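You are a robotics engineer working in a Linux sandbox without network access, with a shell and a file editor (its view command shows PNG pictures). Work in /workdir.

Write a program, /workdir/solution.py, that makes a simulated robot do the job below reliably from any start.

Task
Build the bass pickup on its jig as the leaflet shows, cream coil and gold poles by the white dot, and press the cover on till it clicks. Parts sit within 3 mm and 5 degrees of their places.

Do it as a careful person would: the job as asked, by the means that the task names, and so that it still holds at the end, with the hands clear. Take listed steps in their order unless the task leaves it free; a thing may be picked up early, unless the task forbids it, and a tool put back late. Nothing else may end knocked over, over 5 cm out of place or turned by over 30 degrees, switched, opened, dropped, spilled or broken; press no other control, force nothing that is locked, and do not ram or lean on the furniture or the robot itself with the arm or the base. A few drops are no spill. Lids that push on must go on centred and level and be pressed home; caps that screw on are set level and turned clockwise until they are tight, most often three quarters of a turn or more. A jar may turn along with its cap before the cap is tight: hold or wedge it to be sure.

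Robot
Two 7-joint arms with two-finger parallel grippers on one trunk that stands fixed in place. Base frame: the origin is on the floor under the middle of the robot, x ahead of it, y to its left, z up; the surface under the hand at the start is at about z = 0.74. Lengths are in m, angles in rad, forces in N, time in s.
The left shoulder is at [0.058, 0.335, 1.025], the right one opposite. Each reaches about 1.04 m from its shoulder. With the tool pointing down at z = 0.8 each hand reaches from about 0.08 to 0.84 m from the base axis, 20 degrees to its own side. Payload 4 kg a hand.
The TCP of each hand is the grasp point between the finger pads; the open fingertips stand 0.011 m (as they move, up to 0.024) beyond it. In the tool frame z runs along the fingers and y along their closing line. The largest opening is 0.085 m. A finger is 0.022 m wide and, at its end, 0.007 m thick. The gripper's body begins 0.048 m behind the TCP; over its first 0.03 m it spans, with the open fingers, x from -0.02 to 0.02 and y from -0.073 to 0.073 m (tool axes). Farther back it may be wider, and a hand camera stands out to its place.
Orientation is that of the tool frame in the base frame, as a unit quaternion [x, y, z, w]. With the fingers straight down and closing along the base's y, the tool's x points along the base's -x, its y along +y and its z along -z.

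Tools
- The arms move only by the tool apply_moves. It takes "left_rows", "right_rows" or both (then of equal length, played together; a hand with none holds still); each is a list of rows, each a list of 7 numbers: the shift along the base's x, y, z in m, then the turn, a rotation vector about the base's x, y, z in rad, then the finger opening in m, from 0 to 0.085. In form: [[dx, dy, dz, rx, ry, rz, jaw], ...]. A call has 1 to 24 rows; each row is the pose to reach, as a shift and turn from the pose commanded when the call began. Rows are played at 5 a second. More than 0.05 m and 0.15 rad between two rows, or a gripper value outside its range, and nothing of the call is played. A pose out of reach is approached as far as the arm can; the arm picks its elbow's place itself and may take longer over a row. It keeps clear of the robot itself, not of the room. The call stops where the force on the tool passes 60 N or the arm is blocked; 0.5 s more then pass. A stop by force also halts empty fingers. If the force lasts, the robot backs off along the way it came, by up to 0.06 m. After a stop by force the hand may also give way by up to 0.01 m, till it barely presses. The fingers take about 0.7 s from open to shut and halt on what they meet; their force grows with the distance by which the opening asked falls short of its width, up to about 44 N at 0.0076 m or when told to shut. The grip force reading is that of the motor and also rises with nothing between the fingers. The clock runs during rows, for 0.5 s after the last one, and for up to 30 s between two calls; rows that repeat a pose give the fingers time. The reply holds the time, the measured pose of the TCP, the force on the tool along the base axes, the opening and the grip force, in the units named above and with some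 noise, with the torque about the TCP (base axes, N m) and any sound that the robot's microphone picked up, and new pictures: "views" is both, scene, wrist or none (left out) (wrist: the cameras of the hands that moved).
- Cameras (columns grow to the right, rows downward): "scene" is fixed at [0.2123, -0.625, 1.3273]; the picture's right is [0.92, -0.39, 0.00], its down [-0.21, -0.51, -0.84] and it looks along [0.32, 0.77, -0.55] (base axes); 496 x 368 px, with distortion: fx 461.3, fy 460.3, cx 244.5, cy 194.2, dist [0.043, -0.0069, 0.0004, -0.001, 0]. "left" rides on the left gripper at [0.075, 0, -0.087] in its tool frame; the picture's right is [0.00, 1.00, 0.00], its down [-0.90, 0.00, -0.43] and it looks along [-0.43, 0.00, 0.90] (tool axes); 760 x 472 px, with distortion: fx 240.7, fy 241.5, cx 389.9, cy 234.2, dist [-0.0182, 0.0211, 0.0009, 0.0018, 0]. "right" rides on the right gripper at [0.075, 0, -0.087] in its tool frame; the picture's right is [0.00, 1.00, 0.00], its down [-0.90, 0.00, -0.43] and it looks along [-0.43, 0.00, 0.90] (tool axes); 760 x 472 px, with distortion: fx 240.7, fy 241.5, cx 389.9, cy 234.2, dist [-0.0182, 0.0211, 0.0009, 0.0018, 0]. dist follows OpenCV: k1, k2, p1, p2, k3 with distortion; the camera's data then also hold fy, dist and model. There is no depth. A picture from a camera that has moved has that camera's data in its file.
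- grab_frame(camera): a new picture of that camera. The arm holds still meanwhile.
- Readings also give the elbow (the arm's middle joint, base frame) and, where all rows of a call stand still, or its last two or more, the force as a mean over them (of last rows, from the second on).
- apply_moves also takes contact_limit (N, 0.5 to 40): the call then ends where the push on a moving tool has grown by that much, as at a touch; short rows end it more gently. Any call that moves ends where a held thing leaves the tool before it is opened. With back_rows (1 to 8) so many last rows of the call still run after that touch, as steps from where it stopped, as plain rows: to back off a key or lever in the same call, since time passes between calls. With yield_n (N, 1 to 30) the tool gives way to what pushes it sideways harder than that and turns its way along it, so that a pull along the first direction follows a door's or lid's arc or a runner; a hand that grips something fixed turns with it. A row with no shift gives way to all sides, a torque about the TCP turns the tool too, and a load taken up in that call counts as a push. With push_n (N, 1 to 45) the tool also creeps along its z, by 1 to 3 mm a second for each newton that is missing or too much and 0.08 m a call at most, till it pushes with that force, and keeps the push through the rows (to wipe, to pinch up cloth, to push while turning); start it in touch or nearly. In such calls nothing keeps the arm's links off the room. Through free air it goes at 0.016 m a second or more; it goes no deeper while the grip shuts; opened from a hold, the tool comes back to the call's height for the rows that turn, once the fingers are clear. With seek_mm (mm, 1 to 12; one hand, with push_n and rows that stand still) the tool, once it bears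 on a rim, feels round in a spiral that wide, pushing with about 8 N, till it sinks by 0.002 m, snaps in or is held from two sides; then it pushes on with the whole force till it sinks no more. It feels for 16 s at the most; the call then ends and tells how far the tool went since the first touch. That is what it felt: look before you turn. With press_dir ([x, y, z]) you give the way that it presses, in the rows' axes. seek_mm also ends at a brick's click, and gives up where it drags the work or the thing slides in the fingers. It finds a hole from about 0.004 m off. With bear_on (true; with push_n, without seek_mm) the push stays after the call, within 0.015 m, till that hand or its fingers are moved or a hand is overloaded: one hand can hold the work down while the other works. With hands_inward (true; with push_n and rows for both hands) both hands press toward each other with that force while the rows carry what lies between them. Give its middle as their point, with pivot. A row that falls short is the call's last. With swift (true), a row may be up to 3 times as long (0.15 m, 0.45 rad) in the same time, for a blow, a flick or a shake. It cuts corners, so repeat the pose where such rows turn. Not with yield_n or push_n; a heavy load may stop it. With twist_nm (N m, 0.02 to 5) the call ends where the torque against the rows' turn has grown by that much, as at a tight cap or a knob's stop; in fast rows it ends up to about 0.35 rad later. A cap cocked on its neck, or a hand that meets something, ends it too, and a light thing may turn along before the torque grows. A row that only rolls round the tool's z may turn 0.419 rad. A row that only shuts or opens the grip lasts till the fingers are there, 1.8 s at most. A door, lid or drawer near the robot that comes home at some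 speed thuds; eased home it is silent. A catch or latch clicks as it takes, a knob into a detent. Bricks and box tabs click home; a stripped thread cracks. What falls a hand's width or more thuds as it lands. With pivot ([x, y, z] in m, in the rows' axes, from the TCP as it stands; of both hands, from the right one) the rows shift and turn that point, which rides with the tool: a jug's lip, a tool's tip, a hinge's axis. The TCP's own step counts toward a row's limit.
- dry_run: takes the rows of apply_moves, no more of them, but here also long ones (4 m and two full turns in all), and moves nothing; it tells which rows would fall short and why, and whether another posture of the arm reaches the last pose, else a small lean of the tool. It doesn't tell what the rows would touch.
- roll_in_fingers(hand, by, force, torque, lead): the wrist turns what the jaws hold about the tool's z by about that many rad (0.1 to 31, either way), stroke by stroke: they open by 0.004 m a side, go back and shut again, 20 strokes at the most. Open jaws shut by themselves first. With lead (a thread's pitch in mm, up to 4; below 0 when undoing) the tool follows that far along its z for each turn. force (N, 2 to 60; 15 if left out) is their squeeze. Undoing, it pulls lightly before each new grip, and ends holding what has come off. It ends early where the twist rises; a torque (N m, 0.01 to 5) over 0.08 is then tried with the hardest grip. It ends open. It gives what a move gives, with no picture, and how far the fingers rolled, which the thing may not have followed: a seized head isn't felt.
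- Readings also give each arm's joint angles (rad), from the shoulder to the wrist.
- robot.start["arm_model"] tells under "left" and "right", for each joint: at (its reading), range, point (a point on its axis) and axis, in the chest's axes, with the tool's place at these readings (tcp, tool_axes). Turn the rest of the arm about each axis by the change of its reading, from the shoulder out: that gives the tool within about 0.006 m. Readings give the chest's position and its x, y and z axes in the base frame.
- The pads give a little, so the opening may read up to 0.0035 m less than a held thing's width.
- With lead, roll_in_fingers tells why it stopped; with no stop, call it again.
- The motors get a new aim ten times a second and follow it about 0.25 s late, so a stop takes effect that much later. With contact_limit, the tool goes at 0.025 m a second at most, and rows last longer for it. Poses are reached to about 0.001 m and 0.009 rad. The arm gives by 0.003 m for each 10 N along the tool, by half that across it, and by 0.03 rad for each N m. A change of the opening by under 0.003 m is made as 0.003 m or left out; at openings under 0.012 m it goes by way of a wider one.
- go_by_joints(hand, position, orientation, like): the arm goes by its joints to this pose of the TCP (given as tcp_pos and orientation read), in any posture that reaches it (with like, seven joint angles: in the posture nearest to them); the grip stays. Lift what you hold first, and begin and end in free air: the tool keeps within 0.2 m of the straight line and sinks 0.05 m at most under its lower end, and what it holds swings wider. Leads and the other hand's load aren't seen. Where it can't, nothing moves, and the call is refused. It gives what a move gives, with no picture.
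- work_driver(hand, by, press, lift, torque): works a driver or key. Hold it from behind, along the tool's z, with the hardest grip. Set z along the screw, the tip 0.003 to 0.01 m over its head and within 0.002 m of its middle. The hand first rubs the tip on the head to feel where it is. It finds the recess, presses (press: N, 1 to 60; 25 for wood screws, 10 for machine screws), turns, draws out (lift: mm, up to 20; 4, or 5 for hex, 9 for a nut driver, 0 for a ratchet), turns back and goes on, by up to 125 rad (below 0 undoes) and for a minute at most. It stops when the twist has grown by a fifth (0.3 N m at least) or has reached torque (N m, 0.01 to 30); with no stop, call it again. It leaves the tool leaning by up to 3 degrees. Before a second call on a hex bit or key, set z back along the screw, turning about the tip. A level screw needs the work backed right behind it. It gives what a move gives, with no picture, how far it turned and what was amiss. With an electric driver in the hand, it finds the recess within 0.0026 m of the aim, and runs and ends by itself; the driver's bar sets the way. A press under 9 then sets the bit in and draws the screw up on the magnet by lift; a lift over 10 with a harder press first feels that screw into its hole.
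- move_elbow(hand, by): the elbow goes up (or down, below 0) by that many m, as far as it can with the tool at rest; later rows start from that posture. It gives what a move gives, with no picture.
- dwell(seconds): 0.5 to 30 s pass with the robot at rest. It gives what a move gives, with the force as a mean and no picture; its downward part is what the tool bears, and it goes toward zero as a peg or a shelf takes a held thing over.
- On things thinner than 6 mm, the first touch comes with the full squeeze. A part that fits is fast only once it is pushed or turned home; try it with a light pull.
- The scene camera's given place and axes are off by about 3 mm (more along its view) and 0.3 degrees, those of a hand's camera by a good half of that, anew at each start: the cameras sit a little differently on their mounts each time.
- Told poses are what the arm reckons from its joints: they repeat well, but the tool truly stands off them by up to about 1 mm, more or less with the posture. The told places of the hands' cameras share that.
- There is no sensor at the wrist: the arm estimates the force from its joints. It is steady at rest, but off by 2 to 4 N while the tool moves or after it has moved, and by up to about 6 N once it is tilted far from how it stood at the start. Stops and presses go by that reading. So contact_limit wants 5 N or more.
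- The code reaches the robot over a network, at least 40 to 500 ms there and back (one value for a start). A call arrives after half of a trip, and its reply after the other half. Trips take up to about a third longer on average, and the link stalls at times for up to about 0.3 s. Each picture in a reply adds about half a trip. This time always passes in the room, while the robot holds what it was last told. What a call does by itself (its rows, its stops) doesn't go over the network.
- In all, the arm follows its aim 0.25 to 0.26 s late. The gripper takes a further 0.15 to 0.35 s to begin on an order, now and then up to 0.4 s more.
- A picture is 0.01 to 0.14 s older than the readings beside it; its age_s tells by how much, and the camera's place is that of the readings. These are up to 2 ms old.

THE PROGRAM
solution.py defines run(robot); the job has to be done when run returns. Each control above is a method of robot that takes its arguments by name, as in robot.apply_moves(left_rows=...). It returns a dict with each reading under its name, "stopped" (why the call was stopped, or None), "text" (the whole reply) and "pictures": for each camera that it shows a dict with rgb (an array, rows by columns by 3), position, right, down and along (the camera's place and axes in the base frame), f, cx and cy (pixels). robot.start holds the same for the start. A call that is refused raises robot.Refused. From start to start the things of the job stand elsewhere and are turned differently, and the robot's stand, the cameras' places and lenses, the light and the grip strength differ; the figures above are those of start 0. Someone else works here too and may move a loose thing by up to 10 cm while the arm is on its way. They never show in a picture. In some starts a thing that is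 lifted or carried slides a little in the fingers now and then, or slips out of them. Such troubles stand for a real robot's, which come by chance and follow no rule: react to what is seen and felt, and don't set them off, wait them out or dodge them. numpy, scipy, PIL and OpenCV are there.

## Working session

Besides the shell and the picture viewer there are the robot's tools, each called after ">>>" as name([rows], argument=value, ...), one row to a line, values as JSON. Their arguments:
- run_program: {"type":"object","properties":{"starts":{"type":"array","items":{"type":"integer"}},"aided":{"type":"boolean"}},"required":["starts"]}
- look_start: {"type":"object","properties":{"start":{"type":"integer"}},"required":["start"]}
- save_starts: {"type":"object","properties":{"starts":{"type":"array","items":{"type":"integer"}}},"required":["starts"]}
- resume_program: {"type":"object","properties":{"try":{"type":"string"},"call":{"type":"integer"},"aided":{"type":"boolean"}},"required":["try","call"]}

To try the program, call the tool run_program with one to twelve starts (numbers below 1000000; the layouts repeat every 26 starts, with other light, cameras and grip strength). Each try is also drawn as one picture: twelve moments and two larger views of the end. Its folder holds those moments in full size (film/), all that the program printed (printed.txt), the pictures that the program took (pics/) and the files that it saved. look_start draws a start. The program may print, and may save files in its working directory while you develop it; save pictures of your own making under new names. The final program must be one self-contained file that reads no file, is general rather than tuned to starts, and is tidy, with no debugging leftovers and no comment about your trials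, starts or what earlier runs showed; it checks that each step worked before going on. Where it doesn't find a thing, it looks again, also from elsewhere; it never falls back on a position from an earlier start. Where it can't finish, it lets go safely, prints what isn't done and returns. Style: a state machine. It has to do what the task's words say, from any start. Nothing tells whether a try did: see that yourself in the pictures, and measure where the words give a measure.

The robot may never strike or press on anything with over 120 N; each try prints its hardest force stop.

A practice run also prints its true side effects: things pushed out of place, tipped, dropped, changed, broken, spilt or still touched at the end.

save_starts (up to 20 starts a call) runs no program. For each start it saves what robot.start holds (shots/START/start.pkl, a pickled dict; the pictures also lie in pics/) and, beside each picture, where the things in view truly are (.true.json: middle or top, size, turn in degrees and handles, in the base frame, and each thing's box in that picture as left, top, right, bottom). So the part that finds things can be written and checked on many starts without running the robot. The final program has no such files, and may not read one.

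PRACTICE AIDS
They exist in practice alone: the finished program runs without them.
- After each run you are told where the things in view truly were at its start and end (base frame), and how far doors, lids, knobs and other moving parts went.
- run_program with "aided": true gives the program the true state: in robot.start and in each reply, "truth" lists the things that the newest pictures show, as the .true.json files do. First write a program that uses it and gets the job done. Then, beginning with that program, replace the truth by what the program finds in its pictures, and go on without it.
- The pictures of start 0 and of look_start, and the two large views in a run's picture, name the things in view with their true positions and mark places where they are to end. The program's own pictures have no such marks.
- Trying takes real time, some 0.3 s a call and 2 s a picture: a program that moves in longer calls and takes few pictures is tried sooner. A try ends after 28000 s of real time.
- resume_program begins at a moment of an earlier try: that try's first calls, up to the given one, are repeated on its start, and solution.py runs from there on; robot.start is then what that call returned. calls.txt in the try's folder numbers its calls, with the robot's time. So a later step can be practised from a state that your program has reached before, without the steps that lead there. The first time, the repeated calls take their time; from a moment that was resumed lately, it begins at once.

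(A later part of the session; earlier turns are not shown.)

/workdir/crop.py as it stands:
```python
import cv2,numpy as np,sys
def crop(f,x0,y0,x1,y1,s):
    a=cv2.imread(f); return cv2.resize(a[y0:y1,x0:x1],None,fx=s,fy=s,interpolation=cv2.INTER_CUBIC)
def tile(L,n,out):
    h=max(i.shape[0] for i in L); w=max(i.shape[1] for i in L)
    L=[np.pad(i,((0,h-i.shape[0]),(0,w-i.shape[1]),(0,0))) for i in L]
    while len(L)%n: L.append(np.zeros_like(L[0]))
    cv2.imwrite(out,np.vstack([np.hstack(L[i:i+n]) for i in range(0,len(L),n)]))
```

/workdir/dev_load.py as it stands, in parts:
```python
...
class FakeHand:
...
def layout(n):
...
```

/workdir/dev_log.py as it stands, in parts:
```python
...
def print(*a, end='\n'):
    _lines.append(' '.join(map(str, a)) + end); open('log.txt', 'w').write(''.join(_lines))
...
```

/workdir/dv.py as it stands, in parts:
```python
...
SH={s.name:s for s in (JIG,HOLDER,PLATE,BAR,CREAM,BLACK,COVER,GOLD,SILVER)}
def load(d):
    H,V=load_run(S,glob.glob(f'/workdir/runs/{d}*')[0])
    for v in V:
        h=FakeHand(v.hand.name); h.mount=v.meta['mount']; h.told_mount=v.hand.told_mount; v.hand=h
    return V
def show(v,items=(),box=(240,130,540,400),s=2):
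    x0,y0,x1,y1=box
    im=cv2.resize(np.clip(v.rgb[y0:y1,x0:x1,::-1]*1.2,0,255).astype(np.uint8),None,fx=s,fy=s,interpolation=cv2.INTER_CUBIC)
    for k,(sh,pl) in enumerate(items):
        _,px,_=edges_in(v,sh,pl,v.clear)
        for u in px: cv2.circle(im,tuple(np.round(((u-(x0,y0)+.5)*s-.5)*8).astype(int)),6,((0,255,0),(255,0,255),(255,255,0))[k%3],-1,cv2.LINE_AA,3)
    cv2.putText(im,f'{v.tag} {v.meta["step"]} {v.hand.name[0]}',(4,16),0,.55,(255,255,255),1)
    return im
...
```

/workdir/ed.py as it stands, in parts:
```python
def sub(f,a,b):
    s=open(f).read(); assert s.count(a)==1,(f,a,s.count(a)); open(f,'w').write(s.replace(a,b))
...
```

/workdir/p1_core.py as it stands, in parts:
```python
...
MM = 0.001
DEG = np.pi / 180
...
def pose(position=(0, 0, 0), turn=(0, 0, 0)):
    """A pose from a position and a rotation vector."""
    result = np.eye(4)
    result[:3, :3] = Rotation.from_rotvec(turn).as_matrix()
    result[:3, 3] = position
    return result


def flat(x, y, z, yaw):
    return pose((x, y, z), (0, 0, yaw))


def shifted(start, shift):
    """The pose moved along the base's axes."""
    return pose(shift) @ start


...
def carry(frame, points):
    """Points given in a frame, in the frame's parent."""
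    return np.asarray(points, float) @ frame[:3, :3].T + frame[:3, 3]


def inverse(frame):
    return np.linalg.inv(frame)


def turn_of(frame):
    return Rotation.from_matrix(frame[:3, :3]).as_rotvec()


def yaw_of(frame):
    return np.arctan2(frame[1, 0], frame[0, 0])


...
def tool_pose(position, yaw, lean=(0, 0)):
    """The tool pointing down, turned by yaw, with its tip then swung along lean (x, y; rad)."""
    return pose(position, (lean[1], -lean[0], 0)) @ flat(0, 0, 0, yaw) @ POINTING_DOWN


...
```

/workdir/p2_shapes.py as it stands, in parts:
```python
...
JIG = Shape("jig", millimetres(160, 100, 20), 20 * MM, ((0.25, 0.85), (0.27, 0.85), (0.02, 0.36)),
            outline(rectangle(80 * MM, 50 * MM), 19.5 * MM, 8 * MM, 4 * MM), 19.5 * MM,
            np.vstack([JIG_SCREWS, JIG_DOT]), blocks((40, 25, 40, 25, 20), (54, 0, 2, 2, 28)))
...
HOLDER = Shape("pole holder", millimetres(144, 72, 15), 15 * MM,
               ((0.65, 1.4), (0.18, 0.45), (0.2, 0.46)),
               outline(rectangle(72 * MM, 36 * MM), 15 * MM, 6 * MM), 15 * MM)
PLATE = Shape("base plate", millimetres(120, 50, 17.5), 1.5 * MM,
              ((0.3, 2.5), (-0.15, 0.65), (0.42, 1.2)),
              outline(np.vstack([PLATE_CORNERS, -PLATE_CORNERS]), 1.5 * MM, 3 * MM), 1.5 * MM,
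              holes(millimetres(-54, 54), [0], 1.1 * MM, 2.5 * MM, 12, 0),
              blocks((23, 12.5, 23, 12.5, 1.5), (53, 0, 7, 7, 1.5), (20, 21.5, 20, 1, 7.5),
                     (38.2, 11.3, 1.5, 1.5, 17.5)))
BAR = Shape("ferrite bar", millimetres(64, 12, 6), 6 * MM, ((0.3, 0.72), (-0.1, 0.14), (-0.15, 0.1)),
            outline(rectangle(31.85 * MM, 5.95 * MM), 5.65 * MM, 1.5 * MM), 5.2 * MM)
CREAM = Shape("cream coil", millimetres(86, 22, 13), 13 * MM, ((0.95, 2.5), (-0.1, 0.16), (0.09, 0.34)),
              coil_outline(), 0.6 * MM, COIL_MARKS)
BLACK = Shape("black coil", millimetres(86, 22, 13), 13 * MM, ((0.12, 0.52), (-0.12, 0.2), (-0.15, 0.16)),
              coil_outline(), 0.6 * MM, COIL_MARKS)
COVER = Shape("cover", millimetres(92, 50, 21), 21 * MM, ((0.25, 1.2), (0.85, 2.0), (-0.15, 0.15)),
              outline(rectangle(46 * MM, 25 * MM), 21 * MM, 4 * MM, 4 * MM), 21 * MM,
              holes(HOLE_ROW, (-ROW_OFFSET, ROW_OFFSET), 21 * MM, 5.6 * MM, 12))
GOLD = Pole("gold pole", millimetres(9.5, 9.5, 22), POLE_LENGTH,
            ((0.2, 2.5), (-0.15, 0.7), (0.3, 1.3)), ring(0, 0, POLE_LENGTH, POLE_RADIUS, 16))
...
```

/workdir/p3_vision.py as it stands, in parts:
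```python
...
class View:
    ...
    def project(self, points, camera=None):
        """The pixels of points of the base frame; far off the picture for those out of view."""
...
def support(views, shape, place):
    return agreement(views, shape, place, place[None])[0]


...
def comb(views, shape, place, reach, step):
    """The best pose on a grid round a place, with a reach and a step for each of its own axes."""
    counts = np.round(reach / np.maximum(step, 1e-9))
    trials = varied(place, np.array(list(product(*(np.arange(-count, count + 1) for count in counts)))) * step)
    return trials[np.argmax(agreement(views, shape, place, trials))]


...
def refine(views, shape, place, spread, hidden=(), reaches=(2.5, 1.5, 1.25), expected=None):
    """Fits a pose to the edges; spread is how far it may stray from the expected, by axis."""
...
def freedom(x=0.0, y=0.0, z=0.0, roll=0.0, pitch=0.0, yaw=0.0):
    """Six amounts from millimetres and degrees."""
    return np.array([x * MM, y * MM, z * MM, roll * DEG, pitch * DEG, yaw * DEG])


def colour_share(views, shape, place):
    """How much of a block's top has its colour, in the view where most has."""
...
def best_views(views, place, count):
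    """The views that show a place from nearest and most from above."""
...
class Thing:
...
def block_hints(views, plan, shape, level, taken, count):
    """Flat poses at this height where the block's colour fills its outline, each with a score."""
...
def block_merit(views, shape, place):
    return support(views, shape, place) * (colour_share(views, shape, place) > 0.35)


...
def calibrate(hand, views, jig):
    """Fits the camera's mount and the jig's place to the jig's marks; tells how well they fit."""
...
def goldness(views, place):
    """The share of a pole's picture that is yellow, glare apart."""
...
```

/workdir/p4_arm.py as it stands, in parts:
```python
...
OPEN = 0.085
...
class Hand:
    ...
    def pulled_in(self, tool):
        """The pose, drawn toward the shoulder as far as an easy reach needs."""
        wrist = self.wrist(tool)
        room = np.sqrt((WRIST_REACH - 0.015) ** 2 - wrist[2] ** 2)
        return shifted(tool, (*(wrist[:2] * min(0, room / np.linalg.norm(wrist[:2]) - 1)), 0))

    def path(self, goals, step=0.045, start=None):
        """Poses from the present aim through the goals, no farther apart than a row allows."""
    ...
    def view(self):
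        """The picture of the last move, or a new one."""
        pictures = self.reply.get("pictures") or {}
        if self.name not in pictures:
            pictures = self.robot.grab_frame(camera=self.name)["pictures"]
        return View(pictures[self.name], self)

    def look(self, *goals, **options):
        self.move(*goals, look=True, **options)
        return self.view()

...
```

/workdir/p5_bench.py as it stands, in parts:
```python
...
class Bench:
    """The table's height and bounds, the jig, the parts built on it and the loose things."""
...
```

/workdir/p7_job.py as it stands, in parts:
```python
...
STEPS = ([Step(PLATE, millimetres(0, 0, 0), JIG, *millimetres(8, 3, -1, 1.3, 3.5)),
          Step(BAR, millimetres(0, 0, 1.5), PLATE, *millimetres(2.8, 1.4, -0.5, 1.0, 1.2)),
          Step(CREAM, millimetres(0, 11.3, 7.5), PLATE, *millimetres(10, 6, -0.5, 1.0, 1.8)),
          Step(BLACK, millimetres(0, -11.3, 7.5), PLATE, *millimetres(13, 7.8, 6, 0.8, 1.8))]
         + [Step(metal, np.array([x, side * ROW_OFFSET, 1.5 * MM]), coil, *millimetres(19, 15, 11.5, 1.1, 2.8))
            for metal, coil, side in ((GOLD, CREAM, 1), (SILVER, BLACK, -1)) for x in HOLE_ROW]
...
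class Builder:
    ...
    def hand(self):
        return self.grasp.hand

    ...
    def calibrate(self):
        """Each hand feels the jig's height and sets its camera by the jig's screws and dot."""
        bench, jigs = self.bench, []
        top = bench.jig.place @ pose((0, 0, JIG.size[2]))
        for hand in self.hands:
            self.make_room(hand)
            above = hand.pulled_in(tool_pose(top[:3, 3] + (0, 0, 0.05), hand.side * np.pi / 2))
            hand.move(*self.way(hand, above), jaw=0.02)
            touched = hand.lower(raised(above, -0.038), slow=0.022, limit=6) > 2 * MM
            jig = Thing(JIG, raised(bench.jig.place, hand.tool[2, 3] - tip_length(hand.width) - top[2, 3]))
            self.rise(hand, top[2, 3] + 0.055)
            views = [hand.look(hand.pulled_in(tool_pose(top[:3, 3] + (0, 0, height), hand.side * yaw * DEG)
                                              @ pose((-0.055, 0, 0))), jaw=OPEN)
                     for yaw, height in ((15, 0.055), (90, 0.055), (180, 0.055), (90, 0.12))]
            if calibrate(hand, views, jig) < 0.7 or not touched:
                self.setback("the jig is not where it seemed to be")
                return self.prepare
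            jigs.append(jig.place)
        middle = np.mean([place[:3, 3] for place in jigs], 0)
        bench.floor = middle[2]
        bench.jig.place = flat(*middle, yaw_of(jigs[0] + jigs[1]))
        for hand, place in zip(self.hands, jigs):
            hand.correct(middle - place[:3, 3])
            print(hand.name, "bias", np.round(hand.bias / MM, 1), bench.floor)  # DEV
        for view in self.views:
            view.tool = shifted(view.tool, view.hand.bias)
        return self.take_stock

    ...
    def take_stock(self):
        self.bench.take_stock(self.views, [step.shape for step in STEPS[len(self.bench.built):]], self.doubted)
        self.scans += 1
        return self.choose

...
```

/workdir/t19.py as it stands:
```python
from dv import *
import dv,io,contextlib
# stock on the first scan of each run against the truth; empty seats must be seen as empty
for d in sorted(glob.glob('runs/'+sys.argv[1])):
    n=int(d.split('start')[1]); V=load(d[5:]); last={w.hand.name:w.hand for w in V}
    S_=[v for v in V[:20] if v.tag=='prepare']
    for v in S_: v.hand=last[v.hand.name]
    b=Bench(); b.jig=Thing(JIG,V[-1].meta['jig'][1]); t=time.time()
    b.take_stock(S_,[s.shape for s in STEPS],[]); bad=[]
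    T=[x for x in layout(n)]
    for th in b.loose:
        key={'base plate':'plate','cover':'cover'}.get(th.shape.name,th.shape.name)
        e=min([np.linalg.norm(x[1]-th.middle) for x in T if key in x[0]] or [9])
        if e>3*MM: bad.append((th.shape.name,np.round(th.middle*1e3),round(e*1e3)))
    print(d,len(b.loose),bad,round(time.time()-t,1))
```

```bash
cd /workdir && cat dv.py dev_load.py | head -90; ls runs; time python t19.py '016_start7' | tail -30
```

```text
import sys,time
exec(''.join(open(f).read() for f in sorted(__import__('glob').glob('/workdir/p[1-8]_*.py'))))
S=sys.modules[__name__]
from dev_load import *
from crop import tile
SH={s.name:s for s in (JIG,HOLDER,PLATE,BAR,CREAM,BLACK,COVER,GOLD,SILVER)}
def load(d):
    H,V=load_run(S,glob.glob(f'/workdir/runs/{d}*')[0])
    for v in V:
        h=FakeHand(v.hand.name); h.mount=v.meta['mount']; h.told_mount=v.hand.told_mount; v.hand=h
    return V
def show(v,items=(),box=(240,130,540,400),s=2):
    x0,y0,x1,y1=box
    im=cv2.resize(np.clip(v.rgb[y0:y1,x0:x1,::-1]*1.2,0,255).astype(np.uint8),None,fx=s,fy=s,interpolation=cv2.INTER_CUBIC)
    for k,(sh,pl) in enumerate(items):
        _,px,_=edges_in(v,sh,pl,v.clear)
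        for u in px: cv2.circle(im,tuple(np.round(((u-(x0,y0)+.5)*s-.5)*8).astype(int)),6,((0,255,0),(255,0,255),(255,255,0))[k%3],-1,cv2.LINE_AA,3)
    cv2.putText(im,f'{v.tag} {v.meta["step"]} {v.hand.name[0]}',(4,16),0,.55,(255,255,255),1)
    return im
if __name__=='__main__':
    V=load(sys.argv[1]); idx=eval('np.r_['+sys.argv[2]+']'); s=float(sys.argv[3]) if len(sys.argv)>3 else 1.5
    bx=eval(sys.argv[4]) if len(sys.argv)>4 else (240,130,540,400)
    tile([show(V[i],s=s,box=bx) for i in idx],min(len(idx),int(1800/((bx[2]-bx[0])*s))),'/workdir/v/a.png')
import pickle,json,glob,cv2,numpy as np,os
class FakeHand:
    def __init__(s,name): s.name=name; s.side=1 if name=='left' else -1; s.mount=None
def load_run(S,d,mount=False):
    meta=pickle.load(open(d+'/views.pkl','rb'))
    J=[(f,json.load(open(f))) for f in sorted(glob.glob(d+'/pics/*.json'),key=lambda f:int(os.path.basename(f).split('_')[0])) if 'true' not in f and 'scene' not in f]
    H={n:FakeHand(n) for n in('left','right')}; V=[]; used=set()
    for m in meta:
        f,j=next((f,j) for f,j in J if f not in used and m['hand'] in os.path.basename(f) and np.allclose(j['position'],m['position'],atol=1e-6)); used.add(f)
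        j=dict(j); j['rgb']=cv2.imread(f[:-5]+'.png')[...,::-1]
        h=H[m['hand']]; h.tool=m['tool']; h.width=m['width']
        if h.mount is None: h.mount=h.told_mount=S.inverse(h.tool)@S.camera_pose(j)
        if mount: h.mount=m['mount']
        v=S.View(j,h); v.meta=m; v.tag=m['tag']; v.file=f[:-5]+'.png'; V.append(v)
    return H,V
def layout(n):
    import re
    out=[];on=False
    for l in open('/workdir/lst.txt'):
        if l.startswith('=='): on=int(l.split()[1])==n%26; continue
        if on:
            m=re.match(r'\s*(.*?) (\[.*?\]) (\[.*?\]) (\S+) (\S+)',l); out.append((m[1],np.array(eval(m[2])),float(m[4]),float(m[5])))
    return out
002_start1
004_start0
005_start0
006_start0
007_start1
007_start8
008_start26
008_start28
008_start29
008_start30
008_start31
008_start33
008_start36
008_start41
009_start41
010_start0
011_start0
011_start2
011_start6
012_start2
013_start1
013_start8
014_start0
014_start1
014_start17
014_start8
015_start2
016_start3
016_start4
016_start5
016_start6
016_start7
016_start9
017_start10
017_start11
017_start12
017_start13
017_start14
017_start15
fallen [578.  79. 748.] 1 0.71
fallen [578.  79. 748.] 1 0.71
fallen [578.  79. 748.] 1 0.71
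fallen [578.  79. 748.] 1 0.71
fallen [575.  79. 750.] 3 0.62
fallen [574.  82. 756.] 11 0.52
fallen [653.  53. 745.] 1 0.51
fallen [653.  53. 745.] 1 0.51
fallen [653.  53. 745.] 1 0.51
fallen [653.  53. 745.] 1 0.51
fallen [653.  53. 745.] 1 0.51
fallen [634.  34. 769.] 12 0.52
fallen [715. 135. 745.] 1 0.54
fallen [715. 135. 745.] 1 0.55
runs/016_start7 13 [] 21.7
real	0m23.980s
user	0m23.637s
sys	0m1.036s
```

```bash
cd /workdir && cat > t20.py <<'E'
from dv import *
d=sys.argv[1]
n=int(d.split('start')[1]); V=load(d); last={w.hand.name:w.hand for w in V}
S_=[v for v in V[:20] if v.tag=='prepare']
for v in S_: v.hand=last[v.hand.name]
b=Bench(); b.jig=Thing(JIG,V[-1].meta['jig'][1])
for x in layout(n): print(x)
ims=[]
for shape in (HOLDER, COVER, PLATE, CREAM, BLACK, BAR):
    best=[]
    for sc, place in block_hints(S_, b.coarse, shape, b.floor, b.things, 20)[:4]:
        near = best_views(S_, place, 3)
        if not near: continue
        place = comb(near, shape, place, freedom(7.5, 4.5, yaw=7.5), freedom(1.5, 1.5, yaw=1.5))
        place = refine(near, shape, place, freedom(3, 3, yaw=3))
        print(shape.name, round(sc,2), np.round(place[:3,3]*1e3), round(support(near,shape,place),2), round(colour_share(near,shape,place),2), [round(support([v],shape,place),2) for v in near])
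        best.append((block_merit(near,shape,place),place,near))
    m,place,near=max(best,key=lambda t:t[0])
    b.loose.append(Thing(shape,place))
    if m<.72:
        for v in near:
            u=v.project(place[:3,3]).astype(int); ims.append(show(v,[(shape,place)],(max(0,u[0]-70),max(0,u[1]-50),max(0,u[0]-70)+140,max(0,u[1]-50)+100),4))
tile(ims,3,'/workdir/v/a.png')
E
python t20.py 016_start7; grep stock runs/016_start7/log.txt
```

```text
('black coil', array([0.714, 0.137, 0.746]), -97.0, 0.0)
('brass base plate', array([0.578, 0.08 , 0.749]), 88.0, 0.0)
('cream coil', array([0.653, 0.052, 0.746]), -83.0, 0.0)
('ferrite bar', array([ 0.697, -0.085,  0.743]), 3.0, 0.0)
('gold pole piece', array([ 0.445, -0.25 ,  0.751]), -37.0, 0.0)
('gold pole piece', array([ 0.561, -0.388,  0.751]), 2.0, 0.0)
('gold pole piece', array([ 0.708, -0.338,  0.751]), 7.0, 0.0)
('gold pole piece', array([ 0.754, -0.314,  0.751]), 20.0, 0.0)
('pickup cover', array([ 0.712, -0.227,  0.751]), 92.0, 0.0)
('pickup leaflet', array([ 0.882, -0.115,  0.873]), -90.0, 0.0)
('pole holder', array([ 0.573, -0.28 ,  0.747]), 0.0, 0.0)
('silver pole piece', array([ 0.413, -0.22 ,  0.751]), 105.0, 0.0)
('silver pole piece', array([ 0.48 , -0.193,  0.751]), -129.0, 0.0)
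('silver pole piece', array([ 0.714, -0.141,  0.751]), -61.0, 0.0)
('silver pole piece', array([ 0.725, -0.044,  0.751]), -137.0, 0.0)
pole holder 0.89 [ 573. -281.  740.] 0.91 1.0 [np.float64(0.9), np.float64(0.9), np.float64(0.91)]
pole holder 0.31 [ 537. -245.  740.] 0.2 0.48 [np.float64(0.2), np.float64(0.2)]
pole holder 0.3 [ 607. -318.  740.] 0.27 0.48 [np.float64(0.31), np.float64(0.23)]
pole holder 0.3 [ 537. -317.  740.] 0.24 0.48 [np.float64(0.25), np.float64(0.22), np.float64(0.24)]
cover 0.67 [ 711. -228.  740.] 0.77 1.0 [np.float64(0.97), np.float64(0.93), np.float64(0.2)]
cover 0.28 [ 829. -211.  740.] 0.06 0.29 [np.float64(0.06)]
cover 0.19 [861.  -4. 740.] 0.04 0.28 [np.float64(0.02), np.float64(0.07)]
cover 0.19 [854. -39. 740.] 0.1 0.58 [np.float64(0.2), np.float64(0.05), np.float64(0.05)]
base plate 0.72 [577.  79. 740.] 0.66 1.0 [np.float64(0.73), np.float64(0.64), np.float64(0.62)]
cream coil 0.69 [652.  49. 740.] 0.65 1.0 [np.float64(0.17), np.float64(0.9), np.float64(0.96)]
black coil 0.64 [715. 136. 740.] 0.52 1.0 [np.float64(0.6), np.float64(0.08), np.float64(0.92)]
black coil 0.42 [287. 489. 740.] 0.14 0.49 [np.float64(0.14)]
black coil 0.39 [731. 496. 740.] 0.21 0.89 [np.float64(0.21)]
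ferrite bar 0.74 [697. -86. 740.] 0.76 1.0 [np.float64(0.74), np.float64(0.56), np.float64(0.96)]
ferrite bar 0.45 [ 549. -454.  740.] 0.39 0.81 [np.float64(0.32), np.float64(0.46)]
ferrite bar 0.44 [ 589. -235.  740.] 0.5 0.53 [np.float64(0.39), np.float64(0.63)]
ferrite bar 0.41 [ 731. -458.  740.] 0.21 0.91 [np.float64(0.27), np.float64(0.16)]
  stock pol[573,-280,747] cov[711,-227,750] bas[578,79,749] cre[653,50,746] bla[715,137,746] fer[697,-85,743] gol[444,-251,751] gol[706,-339,751] gol[560,-389,751] gol[752,-315,751] sil[412,-220,751] sil[480,-193,751] sil[725,-45,751] sil[714,-142,751]
  stock pol[573,-280,747] cov[711,-227,750] sil[714,-142,751] sil[725,-46,751] sil[449,-53,745]/90
  stock pol[568,-280,747] sil[440,-105,745]/90
  stock pol[572,-280,747] cov[711,-227,750]
```

View /workdir/v/a.png

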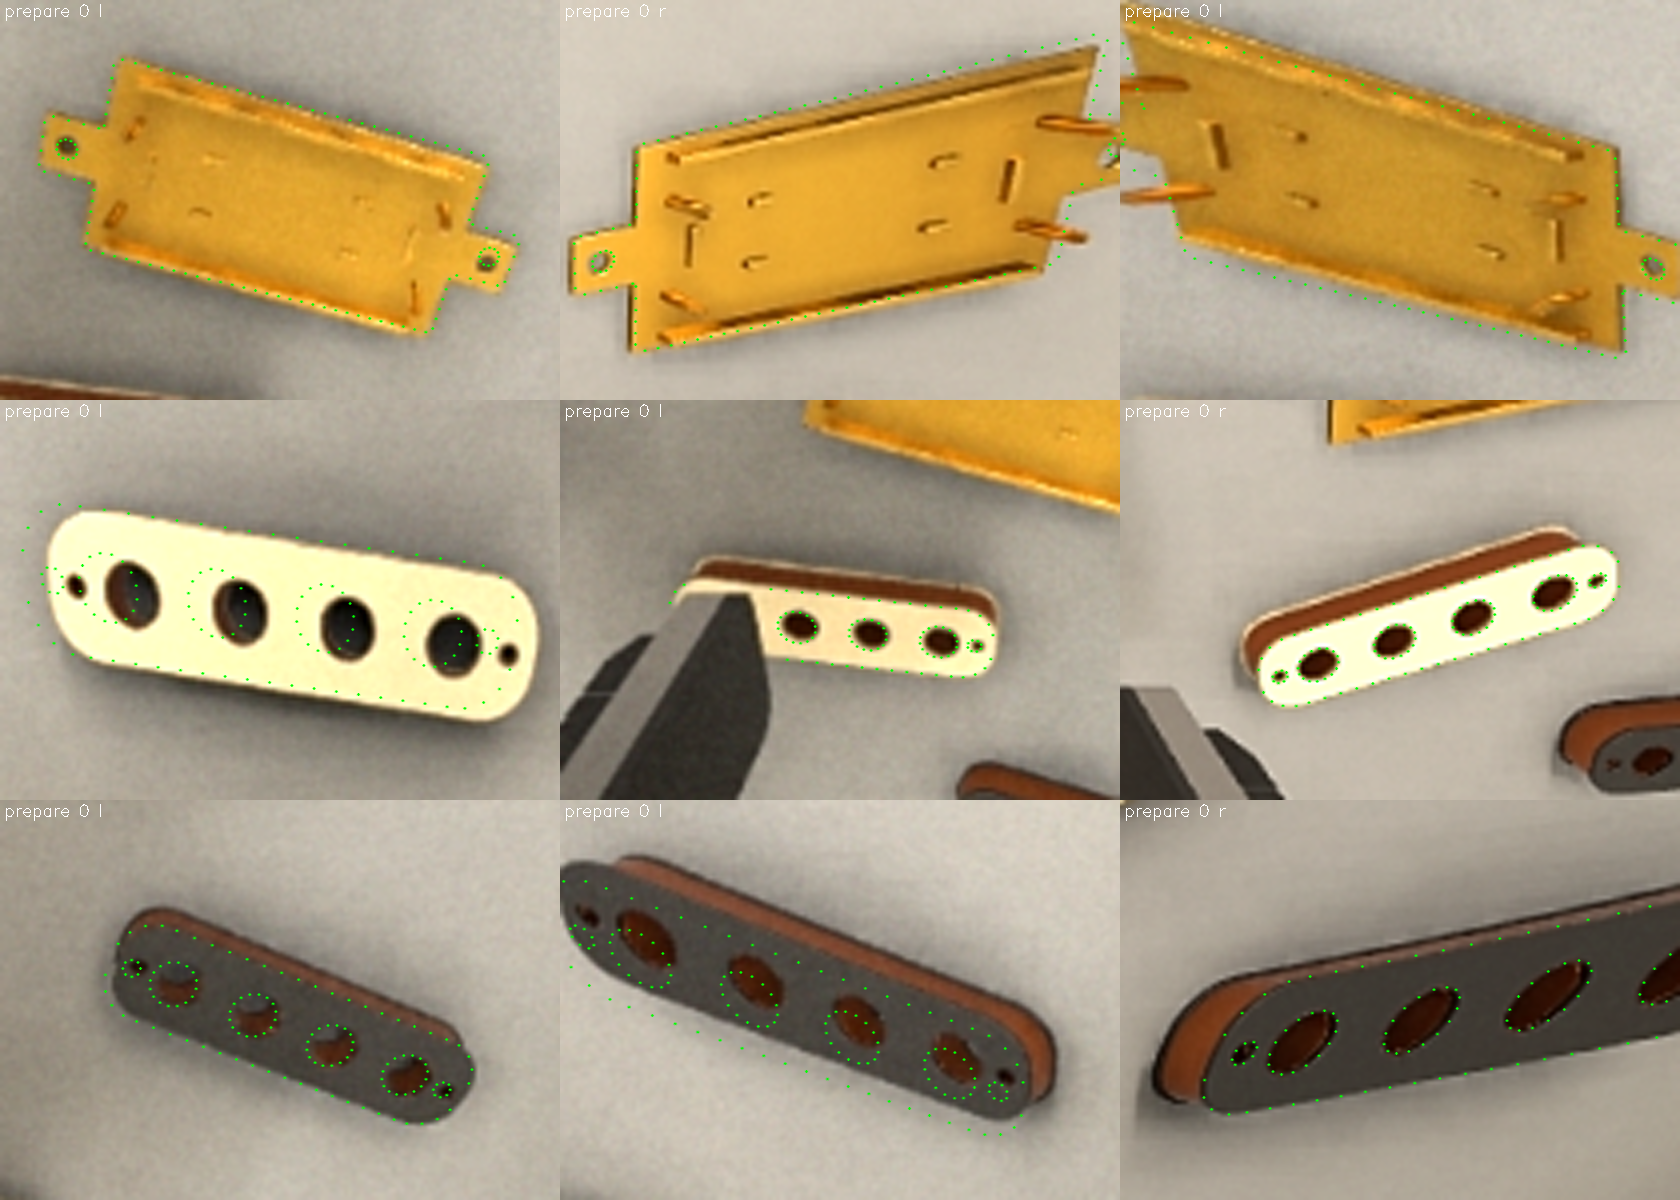

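```bash
cd /workdir && cat > t21.py <<'E'
from dv import *
for d in sorted(glob.glob('runs/'+sys.argv[1])):
    d=d[5:]
    n=int(d.split('start')[1]); V=load(d); last={w.hand.name:w.hand for w in V}
    S_=[v for v in V[:20] if v.tag=='prepare']
    for v in S_: v.hand=last[v.hand.name]
    m=[v.meta for v in V if v.tag=='inspect'][0]
    things=[Thing(SH[a],p) for a,p in m['loose'] if a in('pole holder','cover','cream coil','black coil','base plate')]+[Thing(JIG,m['jig'][1])]
    M=pickle.load(open(f'runs/{d}/moves.pkl','rb')) if os.path.exists(f'runs/{d}/moves.pkl') else []
    out=[]
    for i,v in enumerate(S_):
        s=[support([v],t.shape,t.place) for t in things if best_views([v],t.place,1)]
        j=json.load(open(v.file[:-4]+'.json'))
        out.append(f"{v.hand.name[0]}{max(s,default=np.nan):.2f}/{j.get('age_s',0):.2f}")
    print(d,' '.join(out))
E
python t21.py '01[4-7]*'; head -c 1500 runs/016_start7/calls.txt
```

```text
014_start0 l0.91/0.03 r0.87/0.04 l0.94/0.03 r0.90/0.04 l0.70/0.04 r0.96/0.02 l0.95/0.03 rnan/0.04 l0.89/0.04 r0.82/0.05 l0.88/0.05 rnan/0.02
014_start1 l0.91/0.03 r0.85/0.05 l0.95/0.03 r0.89/0.05 l0.34/0.05 r0.94/0.04 l0.93/0.03 r0.87/0.05 l0.93/0.03 r0.78/0.05 l0.81/0.04 rnan/0.05
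014_start17 l0.90/0.05 r0.79/0.03 l0.96/0.04 r0.86/0.02 l0.95/0.03 r0.95/0.05 l0.94/0.03 r0.64/0.04 l0.90/0.05 r0.66/0.04 l0.84/0.04 r0.70/0.02
014_start8 l0.92/0.03 r0.83/0.04 l0.97/0.04 r0.91/0.05 l0.98/0.03 r0.97/0.04 l0.94/0.03 r0.94/0.04 l0.93/0.04 r0.96/0.05 l0.93/0.02 r0.85/0.03
015_start2 l0.93/0.02 r0.87/0.04 l0.94/0.04 r0.91/0.03 lnan/0.02 r0.94/0.04 l0.89/0.02 rnan/0.05 l0.96/0.04 r0.87/0.03 l0.84/0.04 r0.89/0.03
016_start3 l0.53/0.05 r0.82/0.02 l0.87/0.05 r0.86/0.02 l0.97/0.04 r0.96/0.04 l0.94/0.05 rnan/0.02 l0.87/0.04 r0.76/0.04 l0.69/0.04 rnan/0.04
016_start4 l0.71/0.09 r0.88/0.09 lnan/0.09 r0.94/0.08 l0.88/0.07 r0.96/0.10 l0.97/0.09 r0.96/0.09 l0.92/0.10 r0.82/0.09 l0.71/0.10 r0.84/0.10
016_start5 l0.69/0.05 r0.84/0.04 l0.71/0.02 r0.93/0.05 l0.77/0.02 r0.96/0.05 l0.97/0.03 r0.97/0.02 l0.92/0.03 r0.92/0.03 l0.79/0.03 rnan/0.03
016_start6 l0.83/0.05 r0.86/0.02 l0.86/0.02 r0.96/0.03 l0.74/0.03 r0.92/0.04 l0.97/0.04 rnan/0.05 l0.87/0.03 r0.91/0.04 l0.90/0.05 rnan/0.02
016_start7 l0.53/0.04 r0.62/0.04 l0.44/0.02 r0.93/0.02 l0.14/0.04 r0.94/0.03 l0.73/0.03 r0.93/0.02 l0.95/0.03 r0.90/0.02 l0.72/0.03 r0.89/0.03
016_start9 l0.64/0.03 r0.74/0.03 l0.36/0.02 r0.88/0.02 l0.93/0.03 r0.90/0.03 l0.86/0.02 r0.96/0.02 l0.80/0.03 r0.87/0.04 l0.50/0.03 r0.60/0.03
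017_start10 l0.79/0.05 r0.86/0.02 l0.50/0.04 r0.94/0.05 lnan/0.04 r0.94/0.05 l0.78/0.05 r0.95/0.02 l0.95/0.03 r0.94/0.04 l0.85/0.04 r0.90/0.04
017_start11 lnan/0.05 r0.58/0.02 l0.95/0.05 r0.89/0.05 l0.94/0.03 r0.97/0.03 l0.98/0.03 r0.95/0.03 l0.95/0.05 r0.89/0.05 l0.91/0.04 rnan/0.04
017_start12 l0.73/0.03 r0.87/0.05 l0.81/0.03 r0.90/0.02 l0.94/0.02 r0.96/0.04 l0.96/0.04 rnan/0.04 l0.91/0.04 r0.89/0.03 l0.85/0.03 rnan/0.05
017_start13 l0.83/0.04 r0.85/0.05 l0.94/0.03 r0.85/0.03 l0.94/0.05 r0.96/0.02 l0.95/0.05 rnan/0.02 l0.91/0.04 r0.78/0.05 l0.82/0.05 rnan/0.02
017_start14 l0.94/0.08 r0.90/0.08 l0.96/0.08 r0.93/0.08 l0.59/0.11 r0.95/0.07 l0.82/0.07 r0.73/0.08 l0.96/0.10 r0.89/0.07 l0.86/0.09 r0.33/0.09
017_start15 l0.70/0.12 rnan/0.10 l0.84/0.11 r0.89/0.12 l0.95/0.11 r0.94/0.12 l0.84/0.11 rnan/0.12 l0.66/0.10 r0.92/0.12 l0.68/0.10 rnan/0.12
1 2.0 s apply_moves
2 3.9 s apply_moves
3 5.7 s apply_moves
4 8.4 s apply_moves
5 11.1 s apply_moves
6 12.9 s apply_moves
7 16.9 s apply_moves
8 21.1 s apply_moves
9 24.7 s apply_moves
10 25.5 s apply_moves
11 28.6 s apply_moves
12 31.7 s apply_moves
13 35.2 s apply_moves
14 38.8 s apply_moves
15 42.9 s apply_moves
16 47.2 s apply_moves
17 50.6 s apply_moves
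18 51.4 s apply_moves
19 54.5 s apply_moves
20 57.6 s apply_moves
21 61.1 s apply_moves
22 64.7 s apply_moves
23 73.8 s dry_run
24 76.9 s apply_moves
25 77.9 s apply_moves
26 80.3 s apply_moves
27 82.2 s apply_moves
28 85.0 s apply_moves
29 86.0 s apply_moves
30 88.7 s apply_moves
31 89.9 s apply_moves
32 91.0 s apply_moves
33 92.2 s apply_moves
34 93.8 s apply_moves
35 94.4 s dry_run
36 98.3 s apply_moves
37 99.2 s apply_moves
38 101.7 s apply_moves
39 103.1 s apply_moves
40 107.0 s apply_moves
41 108.0 s apply_moves
42 109.8 s apply_moves
43 111.1 s apply_moves
44 112.3 s apply_moves
45 114.1 s apply_moves
46 115.6 s apply_moves
47 119.0 s apply_moves
48 119.1 s dry_run
49 123.6 s apply_moves
50 124.5 s apply_moves
51 127.0 s apply_moves
52 128.4 s apply_moves
53 131.3 s apply_moves
54 132.3 s apply_moves
55 134.9 s apply_moves
56 136.2 s apply_moves
57 137.1 s apply_moves
58 138.3 s apply_moves
59 140.0 s apply_moves
60 140.6 s dry_run
61 143.1 s apply_moves
62 144.3 s apply_moves
63 146.8 s apply_moves
64 148.2 s apply_moves
65 151.7 s apply_moves
66 152.7 s apply_moves
67 154.5 s apply_moves
68 155.8 s apply_moves
69
```

```bash
cd /workdir && grep -h bias runs/01[4-7]*/log.txt | paste - - | head -30; cat > t22.py <<'E'
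from dv import *
d=sys.argv[1]
n=int(d.split('start')[1]); V=load(d); last={w.hand.name:w.hand for w in V}
S_=[v for v in V[:20] if v.tag=='prepare']
for v in S_: v.hand=last[v.hand.name]
for k,h in last.items():
    o=inverse(h.told_mount)@h.mount; print(k,np.round(o[:3,3]*1e3,1),np.round(turn_of(o)/DEG,2))
m=[v.meta for v in V if v.tag=='inspect'][0]
things=[Thing(SH[a],p) for a,p in m['loose'] if a in('pole holder','cover','cream coil','black coil','base plate')]+[Thing(JIG,m['jig'][1])]
for i,v in enumerate(S_):
    s=''
    for t in things:
        if best_views([v],t.place,1):
            p=comb([v],t.shape,t.place,freedom(9,9),freedom(.75,.75)); p=refine([v],t.shape,p,freedom(2,2,yaw=1))
            s+=f' {t.shape.name[:4]}{np.round((p-t.place)[:2,3]*1e3,1)}{support([v],t.shape,p):.2f}'
    print(v.hand.name[0],np.round(v.tool[:3,3]*1e3),s)
tile([cv2.resize(v.rgb[...,::-1].astype(np.uint8),None,fx=.8,fy=.8) for v in S_[0::2]],3,'v/a.png')
E
python t22.py 016_start7
```

```text
left bias [-0.2  0.2 -0.2] 0.739899999999983	right bias [ 0.2 -0.2  0.2] 0.739899999999983
left bias [-0.1 -0.1 -0. ] 0.7399499999999963	right bias [0.1 0.1 0. ] 0.7399499999999963
left bias [-0.5  0.4 -0.4] 0.7398999999999754	right bias [ 0.5 -0.4  0.4] 0.7398999999999754
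left bias [-0.1 -0.  -0.2] 0.7399000000000003	right bias [0.1 0.  0.2] 0.7399000000000003
left bias [ 0.4 -0.4  0.6] 0.7395999999999909	right bias [-0.4  0.4 -0.6] 0.7395999999999909
left bias [-0.1  0.2  0.1] 0.740050000000001	right bias [ 0.1 -0.2 -0.1] 0.740050000000001
left bias [-0.1  0.   0.2] 0.7401500000000143	right bias [ 0.1 -0.  -0.2] 0.7401500000000143
left bias [-0.3  0.  -0.1] 0.7400500000000032	right bias [ 0.3 -0.   0.1] 0.7400500000000032
left bias [ 0.3 -0.1  0.1] 0.740050000000003	right bias [-0.3  0.1 -0.1] 0.740050000000003
left bias [-0.1 -0.8 -0. ] 0.7398000000000101	right bias [0.1 0.8 0. ] 0.7398000000000101
left bias [ 0.3 -0.2  0.2] 0.7398500000000015	right bias [-0.3  0.2 -0.2] 0.7398500000000015
left bias [ 0.  0. -0.] 0.7399999999999967	right bias [-0. -0.  0.] 0.7399999999999967
left bias [0.  0.1 0.1] 0.7402500000000007	right bias [-0.  -0.1 -0.1] 0.7402500000000007
left bias [0.3 0.  0.1] 0.7402499999999919	right bias [-0.3 -0.  -0.1] 0.7402499999999919
left bias [ 0.5 -0.2  0. ] 0.7401500000000065	right bias [-0.5  0.2 -0. ] 0.7401500000000065
left bias [ 0.   0.3 -0.2] 0.7402999999999967	right bias [-0.  -0.3  0.2] 0.7402999999999967
left bias [ 0.5 -0.5  0.5] 0.7401999999999973	right bias [-0.5  0.5 -0.5] 0.7401999999999973
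left [ 3.   0.6 -2.3] [ 0.33 -0.43  0.69]
right [ 0.  -1.1 -1.9] [ 0.25 -0.3  -0.03]
l [420. 300. 875.]  base[-4.3 -0.9]0.77
r [ 420. -100.  874.]  jig[-0.9 -1.9]0.92
l [560. 300. 875.]  base[-3.9  1. ]0.84 crea[-4.2  1.2]0.96
r [ 560. -101.  875.]  pole[-0.2 -1.6]0.92 base[ 0.1 -0.8]0.86 crea[-0.1 -0.7]0.96 blac[-2.1 -3.5]0.91 jig[-0.5 -1.5]0.94
l [720. 300. 875.]  blac[-4.   1.3]0.90
r [ 720. -100.  875.]  cove[-0.5 -0.5]0.96 blac[ 0.  -0.7]0.93
l [720.  99. 875.]  crea[0.3 3.6]0.98 blac[-0.2  0.7]0.77
r [ 720. -300.  874.]  cove[ 0.5 -0.8]0.97
l [560. 100. 875.]  cove[-4.  -1.7]0.97 base[-0.   0.6]0.88 crea[-0.7  0.3]0.96 blac[-1.7 -2.6]0.86 jig[-2.7 -0.5]0.92
r [ 560. -300.  874.]  pole[ 0.3 -0.5]0.90 jig[ 0.2 -1.3]0.89
l [419. 100. 875.]  base[ 1.  -1.7]0.72 jig[-3.4 -1.9]0.92
r [ 420. -300.  875.]  pole[-0.4 -1. ]0.92
```

```bash
cd /workdir && cat > t23.py <<'E'
from dv import *
import copy
def cal(h,views,jig):
    hh=FakeHand(h.name); hh.told_mount=hh.mount=h.told_mount
    for v in views: v.hand=hh
    j=Thing(JIG,jig.copy()); s=calibrate(hh,views,j); return hh.mount,j.place,s
for d in sorted(glob.glob('runs/'+sys.argv[1])):
    d=d[5:]; V=load(d); jig=V[-1].meta['jig'][1]
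    for name in('left','right'):
        W=[v for v in V if v.hand.name==name]; h=W[-1].hand; told=h.told_mount
        C=[v for v in W if v.tag=='calibrate'][-4:]; P=[v for v in W if v.tag=='prepare'][-6:]
        K=[v for v in W if v.tag=='check'][:8]
        P=best_views(P,jig,3)
        s=''
        ms=[cal(h,C,jig),cal(h,C+P,jig)]
        for m,p,sc in ms:
            o=inverse(told)@m
            # the camera's turn about the tool's z, and where it takes the point under the TCP to be
            q=m@inverse(told)
            s+=f' | yaw {turn_of(q)[2]/DEG:5.2f} pt {np.round((carry(q,(0,0,.04))-(0,0,.04))*1e3,1)} jigyaw {yaw_of(p)/DEG:.2f} {sc:.2f}'
        print(d,name[0],len(P),s)
E
python t23.py '01[67]*'
```

```text
016_start3 l 3  | yaw -0.02 pt [-1.4  1.9  0.4] jigyaw 89.87 0.94 | yaw -0.18 pt [-1.6  2.   0.6] jigyaw 90.03 0.93
016_start3 r 1  | yaw  0.42 pt [ 0.2 -1.2  2.5] jigyaw 89.42 0.93 | yaw -0.14 pt [ 0.1 -0.8  2.5] jigyaw 89.99 0.92
016_start4 l 2  | yaw -0.30 pt [ 0.6  1.8 -0.4] jigyaw 90.41 0.91 | yaw -0.02 pt [ 0.5  1.5 -0.4] jigyaw 90.12 0.91
016_start4 r 1  | yaw -0.05 pt [-2.9 -0.4  3.2] jigyaw 89.81 0.91 | yaw -0.23 pt [-2.9 -0.3  3.1] jigyaw 89.99 0.91
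016_start5 l 1  | yaw -0.24 pt [ 0.7  0.5 -1.8] jigyaw 90.35 0.94 | yaw -0.02 pt [ 0.7  0.4 -1.8] jigyaw 90.12 0.94
016_start5 r 3  | yaw  0.02 pt [-1.1  0.8  1.8] jigyaw 90.12 0.93 | yaw  0.11 pt [-1.1  0.8  1.8] jigyaw 90.03 0.91
016_start6 l 3  | yaw  0.12 pt [ 0.7  2.  -3.4] jigyaw 89.77 0.93 | yaw -0.17 pt [ 0.7  2.3 -3.3] jigyaw 90.06 0.92
016_start6 r 1  | yaw  0.02 pt [-0.8  0.4  2.5] jigyaw 90.17 0.91 | yaw  0.14 pt [-0.8  0.2  2.4] jigyaw 90.05 0.90
016_start7 l 2  | yaw  0.80 pt [ 1.2  1.7 -1.9] jigyaw 89.22 0.93 | yaw -0.03 pt [ 1.4  2.4 -2. ] jigyaw 90.05 0.92
016_start7 r 3  | yaw  0.07 pt [ 2.4 -0.7 -0.9] jigyaw 89.73 0.92 | yaw -0.12 pt [ 2.4 -0.5 -1. ] jigyaw 89.93 0.91
016_start9 l 2  | yaw -0.22 pt [-1.4  0.3  1.8] jigyaw 90.14 0.93 | yaw -0.04 pt [-1.4  0.2  1.7] jigyaw 89.97 0.92
016_start9 r 1  | yaw -0.09 pt [-0.3  0.7 -1.5] jigyaw 90.14 0.91 | yaw  0.09 pt [-0.3  0.7 -1.4] jigyaw 89.97 0.91
017_start10 l 2  | yaw -0.41 pt [ 0.8 -1.8  2.1] jigyaw 90.34 0.93 | yaw -0.18 pt [ 0.8 -2.   2. ] jigyaw 90.12 0.93
017_start10 r 3  | yaw  0.04 pt [-0.   0.6  2.4] jigyaw 89.86 0.91 | yaw -0.09 pt [-0.   0.7  2.3] jigyaw 90.01 0.90
017_start11 l 1  | yaw -0.04 pt [-1.9  1.7 -1.3] jigyaw 89.99 0.94 | yaw -0.00 pt [-2.   1.6 -1.2] jigyaw 89.94 0.93
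017_start11 r 3  | yaw  0.00 pt [ 1.  -0.5  0.4] jigyaw 89.93 0.92 | yaw -0.00 pt [ 1.1 -0.6  0.2] jigyaw 89.93 0.90
017_start12 l 3  | yaw  0.08 pt [-1.5  1.3  1.3] jigyaw 89.84 0.94 | yaw -0.04 pt [-1.6  1.5  1.5] jigyaw 90.00 0.93
017_start12 r 1  | yaw  0.07 pt [-0.3  0.1  2.8] jigyaw 89.82 0.94 | yaw  0.05 pt [-0.3  0.2  2.8] jigyaw 89.85 0.93
017_start13 l 3  | yaw  0.06 pt [ 2.8 -1.8  1.3] jigyaw 90.17 0.91 | yaw  0.05 pt [ 2.8 -1.9  1.4] jigyaw 90.15 0.90
017_start13 r 1  | yaw  0.00 pt [-1.2  0.9  2.3] jigyaw 89.84 0.90 | yaw -0.16 pt [-1.2  1.   2.3] jigyaw 89.99 0.90
017_start14 l 1  | yaw -0.04 pt [-0.5  0.1 -2.3] jigyaw 90.02 0.92 | yaw  0.17 pt [-0.5 -0.3 -2.1] jigyaw 89.83 0.91
017_start14 r 3  | yaw  0.08 pt [-0.2  0.5 -1.6] jigyaw 89.74 0.90 | yaw -0.13 pt [-0.2  0.9 -1.5] jigyaw 89.93 0.90
017_start15 l 3  | yaw -0.05 pt [ 0.2  1.1 -0.2] jigyaw 90.10 0.93 | yaw  0.08 pt [ 0.2  0.9 -0.2] jigyaw 89.99 0.90
017_start15 r 1  | yaw  0.01 pt [-1.2  2.4  0.2] jigyaw 89.98 0.90 | yaw -0.21 pt [-1.2  2.5  0.2] jigyaw 90.18 0.90
```

```bash
cd /workdir && cat ed.py && cat > e2.py <<'E'
from ed import *
sub('p7_job.py','''            views = [hand.look(hand.pulled_in(tool_pose(top[:3, 3] + (0, 0, height), hand.side * yaw * DEG)
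                                              @ pose((-0.055, 0, 0))), jaw=OPEN)
                     for yaw, height in ((15, 0.055), (90, 0.055), (180, 0.055), (90, 0.12))]
''','''            views = best_views([view for view in self.views if view.hand is hand], jig.place, 3)
            for yaw, back, height in ((15, 0, 0.055), (90, 0, 0.055), (180, 0, 0.055), (90, 0.07, 0.11)):
                over = tool_pose(top[:3, 3] + (-back, 0, height), hand.side * yaw * DEG)
                views.append(hand.look(hand.pulled_in(over @ pose((-0.055, 0, 0))), jaw=OPEN))
''')
E
python e2.py; cat > t19.py <<'E'
from dv import *
import dv,io,contextlib
from multiprocessing import Pool
# stock on the first scan of each run against the truth
def one(d):
    n=int(d.split('start')[1]); V=load(d[5:]); jig=V[-1].meta['jig'][1]; S_=[]; js=[]
    for name in('left','right'):
        W=[v for v in V if v.hand.name==name]; h=FakeHand(name); h.mount=h.told_mount=W[-1].hand.told_mount
        for v in W: v.hand=h
        P=[v for v in W if v.tag=='prepare'][-6:]; j=Thing(JIG,jig.copy())
        calibrate(h,best_views(P,jig,3)+[v for v in W if v.tag=='calibrate'][-4:],j); S_+=P; js.append(j.place)
    mid=np.mean([p[:3,3] for p in js],0)
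    for v in S_: v.tool=shifted(v.tool,mid-js[v.hand.name=='right'][:3,3])
    b=Bench(); b.jig=Thing(JIG,flat(*mid,yaw_of(js[0]+js[1]))); t=time.time()
    o=io.StringIO()
    with contextlib.redirect_stdout(o): b.take_stock(S_,[s.shape for s in STEPS],[])
    bad=[]; T=[x for x in layout(n)]; ms=[]; gs=[]
    for th in b.loose:
        key={'base plate':'plate','cover':'cover'}.get(th.shape.name,th.shape.name)
        e=min([np.linalg.norm(x[1]-th.middle) for x in T if key in x[0]] or [9])
        if e>3*MM: bad.append((th.shape.name,np.round(th.middle*1e3),round(e*1e3)))
        near=best_views(S_,th.place,4 if isinstance(th.shape,Pole) else 3)
        if isinstance(th.shape,Pole): gs.append(f'{goldness(near,th.place)*100:.0f}/{support(near,GOLD,th.place)*100:.0f}')
        else: ms.append(f'{support(near,th.shape,th.place)*100:.0f}')
    return ' '.join(map(str,(d[5:],len(b.loose),bad,round(time.time()-t),'fallen',o.getvalue().count('fallen'),*ms,'|',*gs)))
if __name__=='__main__':
    with Pool(2) as p:
        for r in p.imap(one,sorted(glob.glob('runs/'+sys.argv[1]))): print(r,flush=True)
E
OMP_NUM_THREADS=1 python t19.py '01[4-7]*'
```

```text
def sub(f,a,b):
    s=open(f).read(); assert s.count(a)==1,(f,a,s.count(a)); open(f,'w').write(s.replace(a,b))
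def between(f,a,b,new):
    s=open(f).read(); assert s.count(a)==1,(f,a,s.count(a)); i=s.index(a); j=s.index(b,i+len(a)) if b else len(s)
    open(f,'w').write(s[:i]+new+s[j:])
014_start0 14 [] 8 fallen 0 83 96 86 96 74 95 | 86/80 99/80 100/79 99/75 0/67 0/64 0/51 1/49
014_start1 14 [] 12 fallen 0 88 92 87 94 74 80 | 100/76 100/74 100/73 99/69 0/61 0/49 0/48 0/58
014_start17 14 [] 11 fallen 0 83 93 84 96 84 83 | 99/79 100/76 100/65 0/61 87/59 0/54 0/53 0/56
014_start8 14 [('silver pole', array([320., -39., 751.]), 173), ('gold pole', array([511., -98., 759.]), 87)] 18 fallen 0 87 96 89 94 86 87 | 35/85 86/80 81/80 99/72 0/68 0/54 0/52 73/38
015_start2 14 [] 8 fallen 0 86 96 86 97 78 89 | 82/81 100/80 98/70 100/69 0/61 0/57 0/54 0/45
016_start3 14 [] 8 fallen 0 86 95 83 97 87 87 | 99/81 100/79 100/76 98/73 0/63 0/60 0/55 0/53
016_start4 14 [] 8 fallen 0 88 96 88 93 90 84 | 99/81 99/75 100/72 100/71 0/54 0/54 0/53 0/53
016_start5 14 [] 8 fallen 0 89 96 87 95 85 91 | 99/80 100/76 100/72 100/71 0/60 0/60 0/57 0/54
016_start6 14 [] 8 fallen 0 86 96 87 96 82 92 | 100/83 100/81 100/75 100/71 0/58 0/58 0/54 0/39
016_start7 14 [] 8 fallen 0 91 96 85 89 82 79 | 95/80 99/76 99/75 99/74 0/67 0/64 0/55 0/53
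016_start9 14 [] 8 fallen 0 88 96 77 77 84 89 | 99/87 87/85 99/83 100/79 0/56 0/50 0/50 0/47
017_start10 14 [] 8 fallen 0 90 95 84 95 81 95 | 100/79 100/78 99/73 99/71 0/54 0/53 0/51 0/50
017_start11 14 [] 8 fallen 0 88 95 84 96 88 91 | 99/78 99/75 99/73 0/59 0/57 84/56 0/56 0/54
017_start12 14 [] 8 fallen 0 88 96 84 96 85 93 | 99/83 88/81 100/78 0/75 100/72 0/61 0/53 0/47
017_start13 14 [] 8 fallen 0 83 95 80 96 80 87 | 99/80 99/80 100/77 100/76 0/52 0/46 0/39 0/38
017_start14 14 [] 8 fallen 0 87 95 88 92 83 89 | 99/84 99/73 100/71 96/69 0/66 0/56 0/54 0/54
017_start15 14 [] 8 fallen 0 82 93 77 95 89 94 | 100/77 100/76 100/74 98/70 0/60 0/57 0/57 0/49
```

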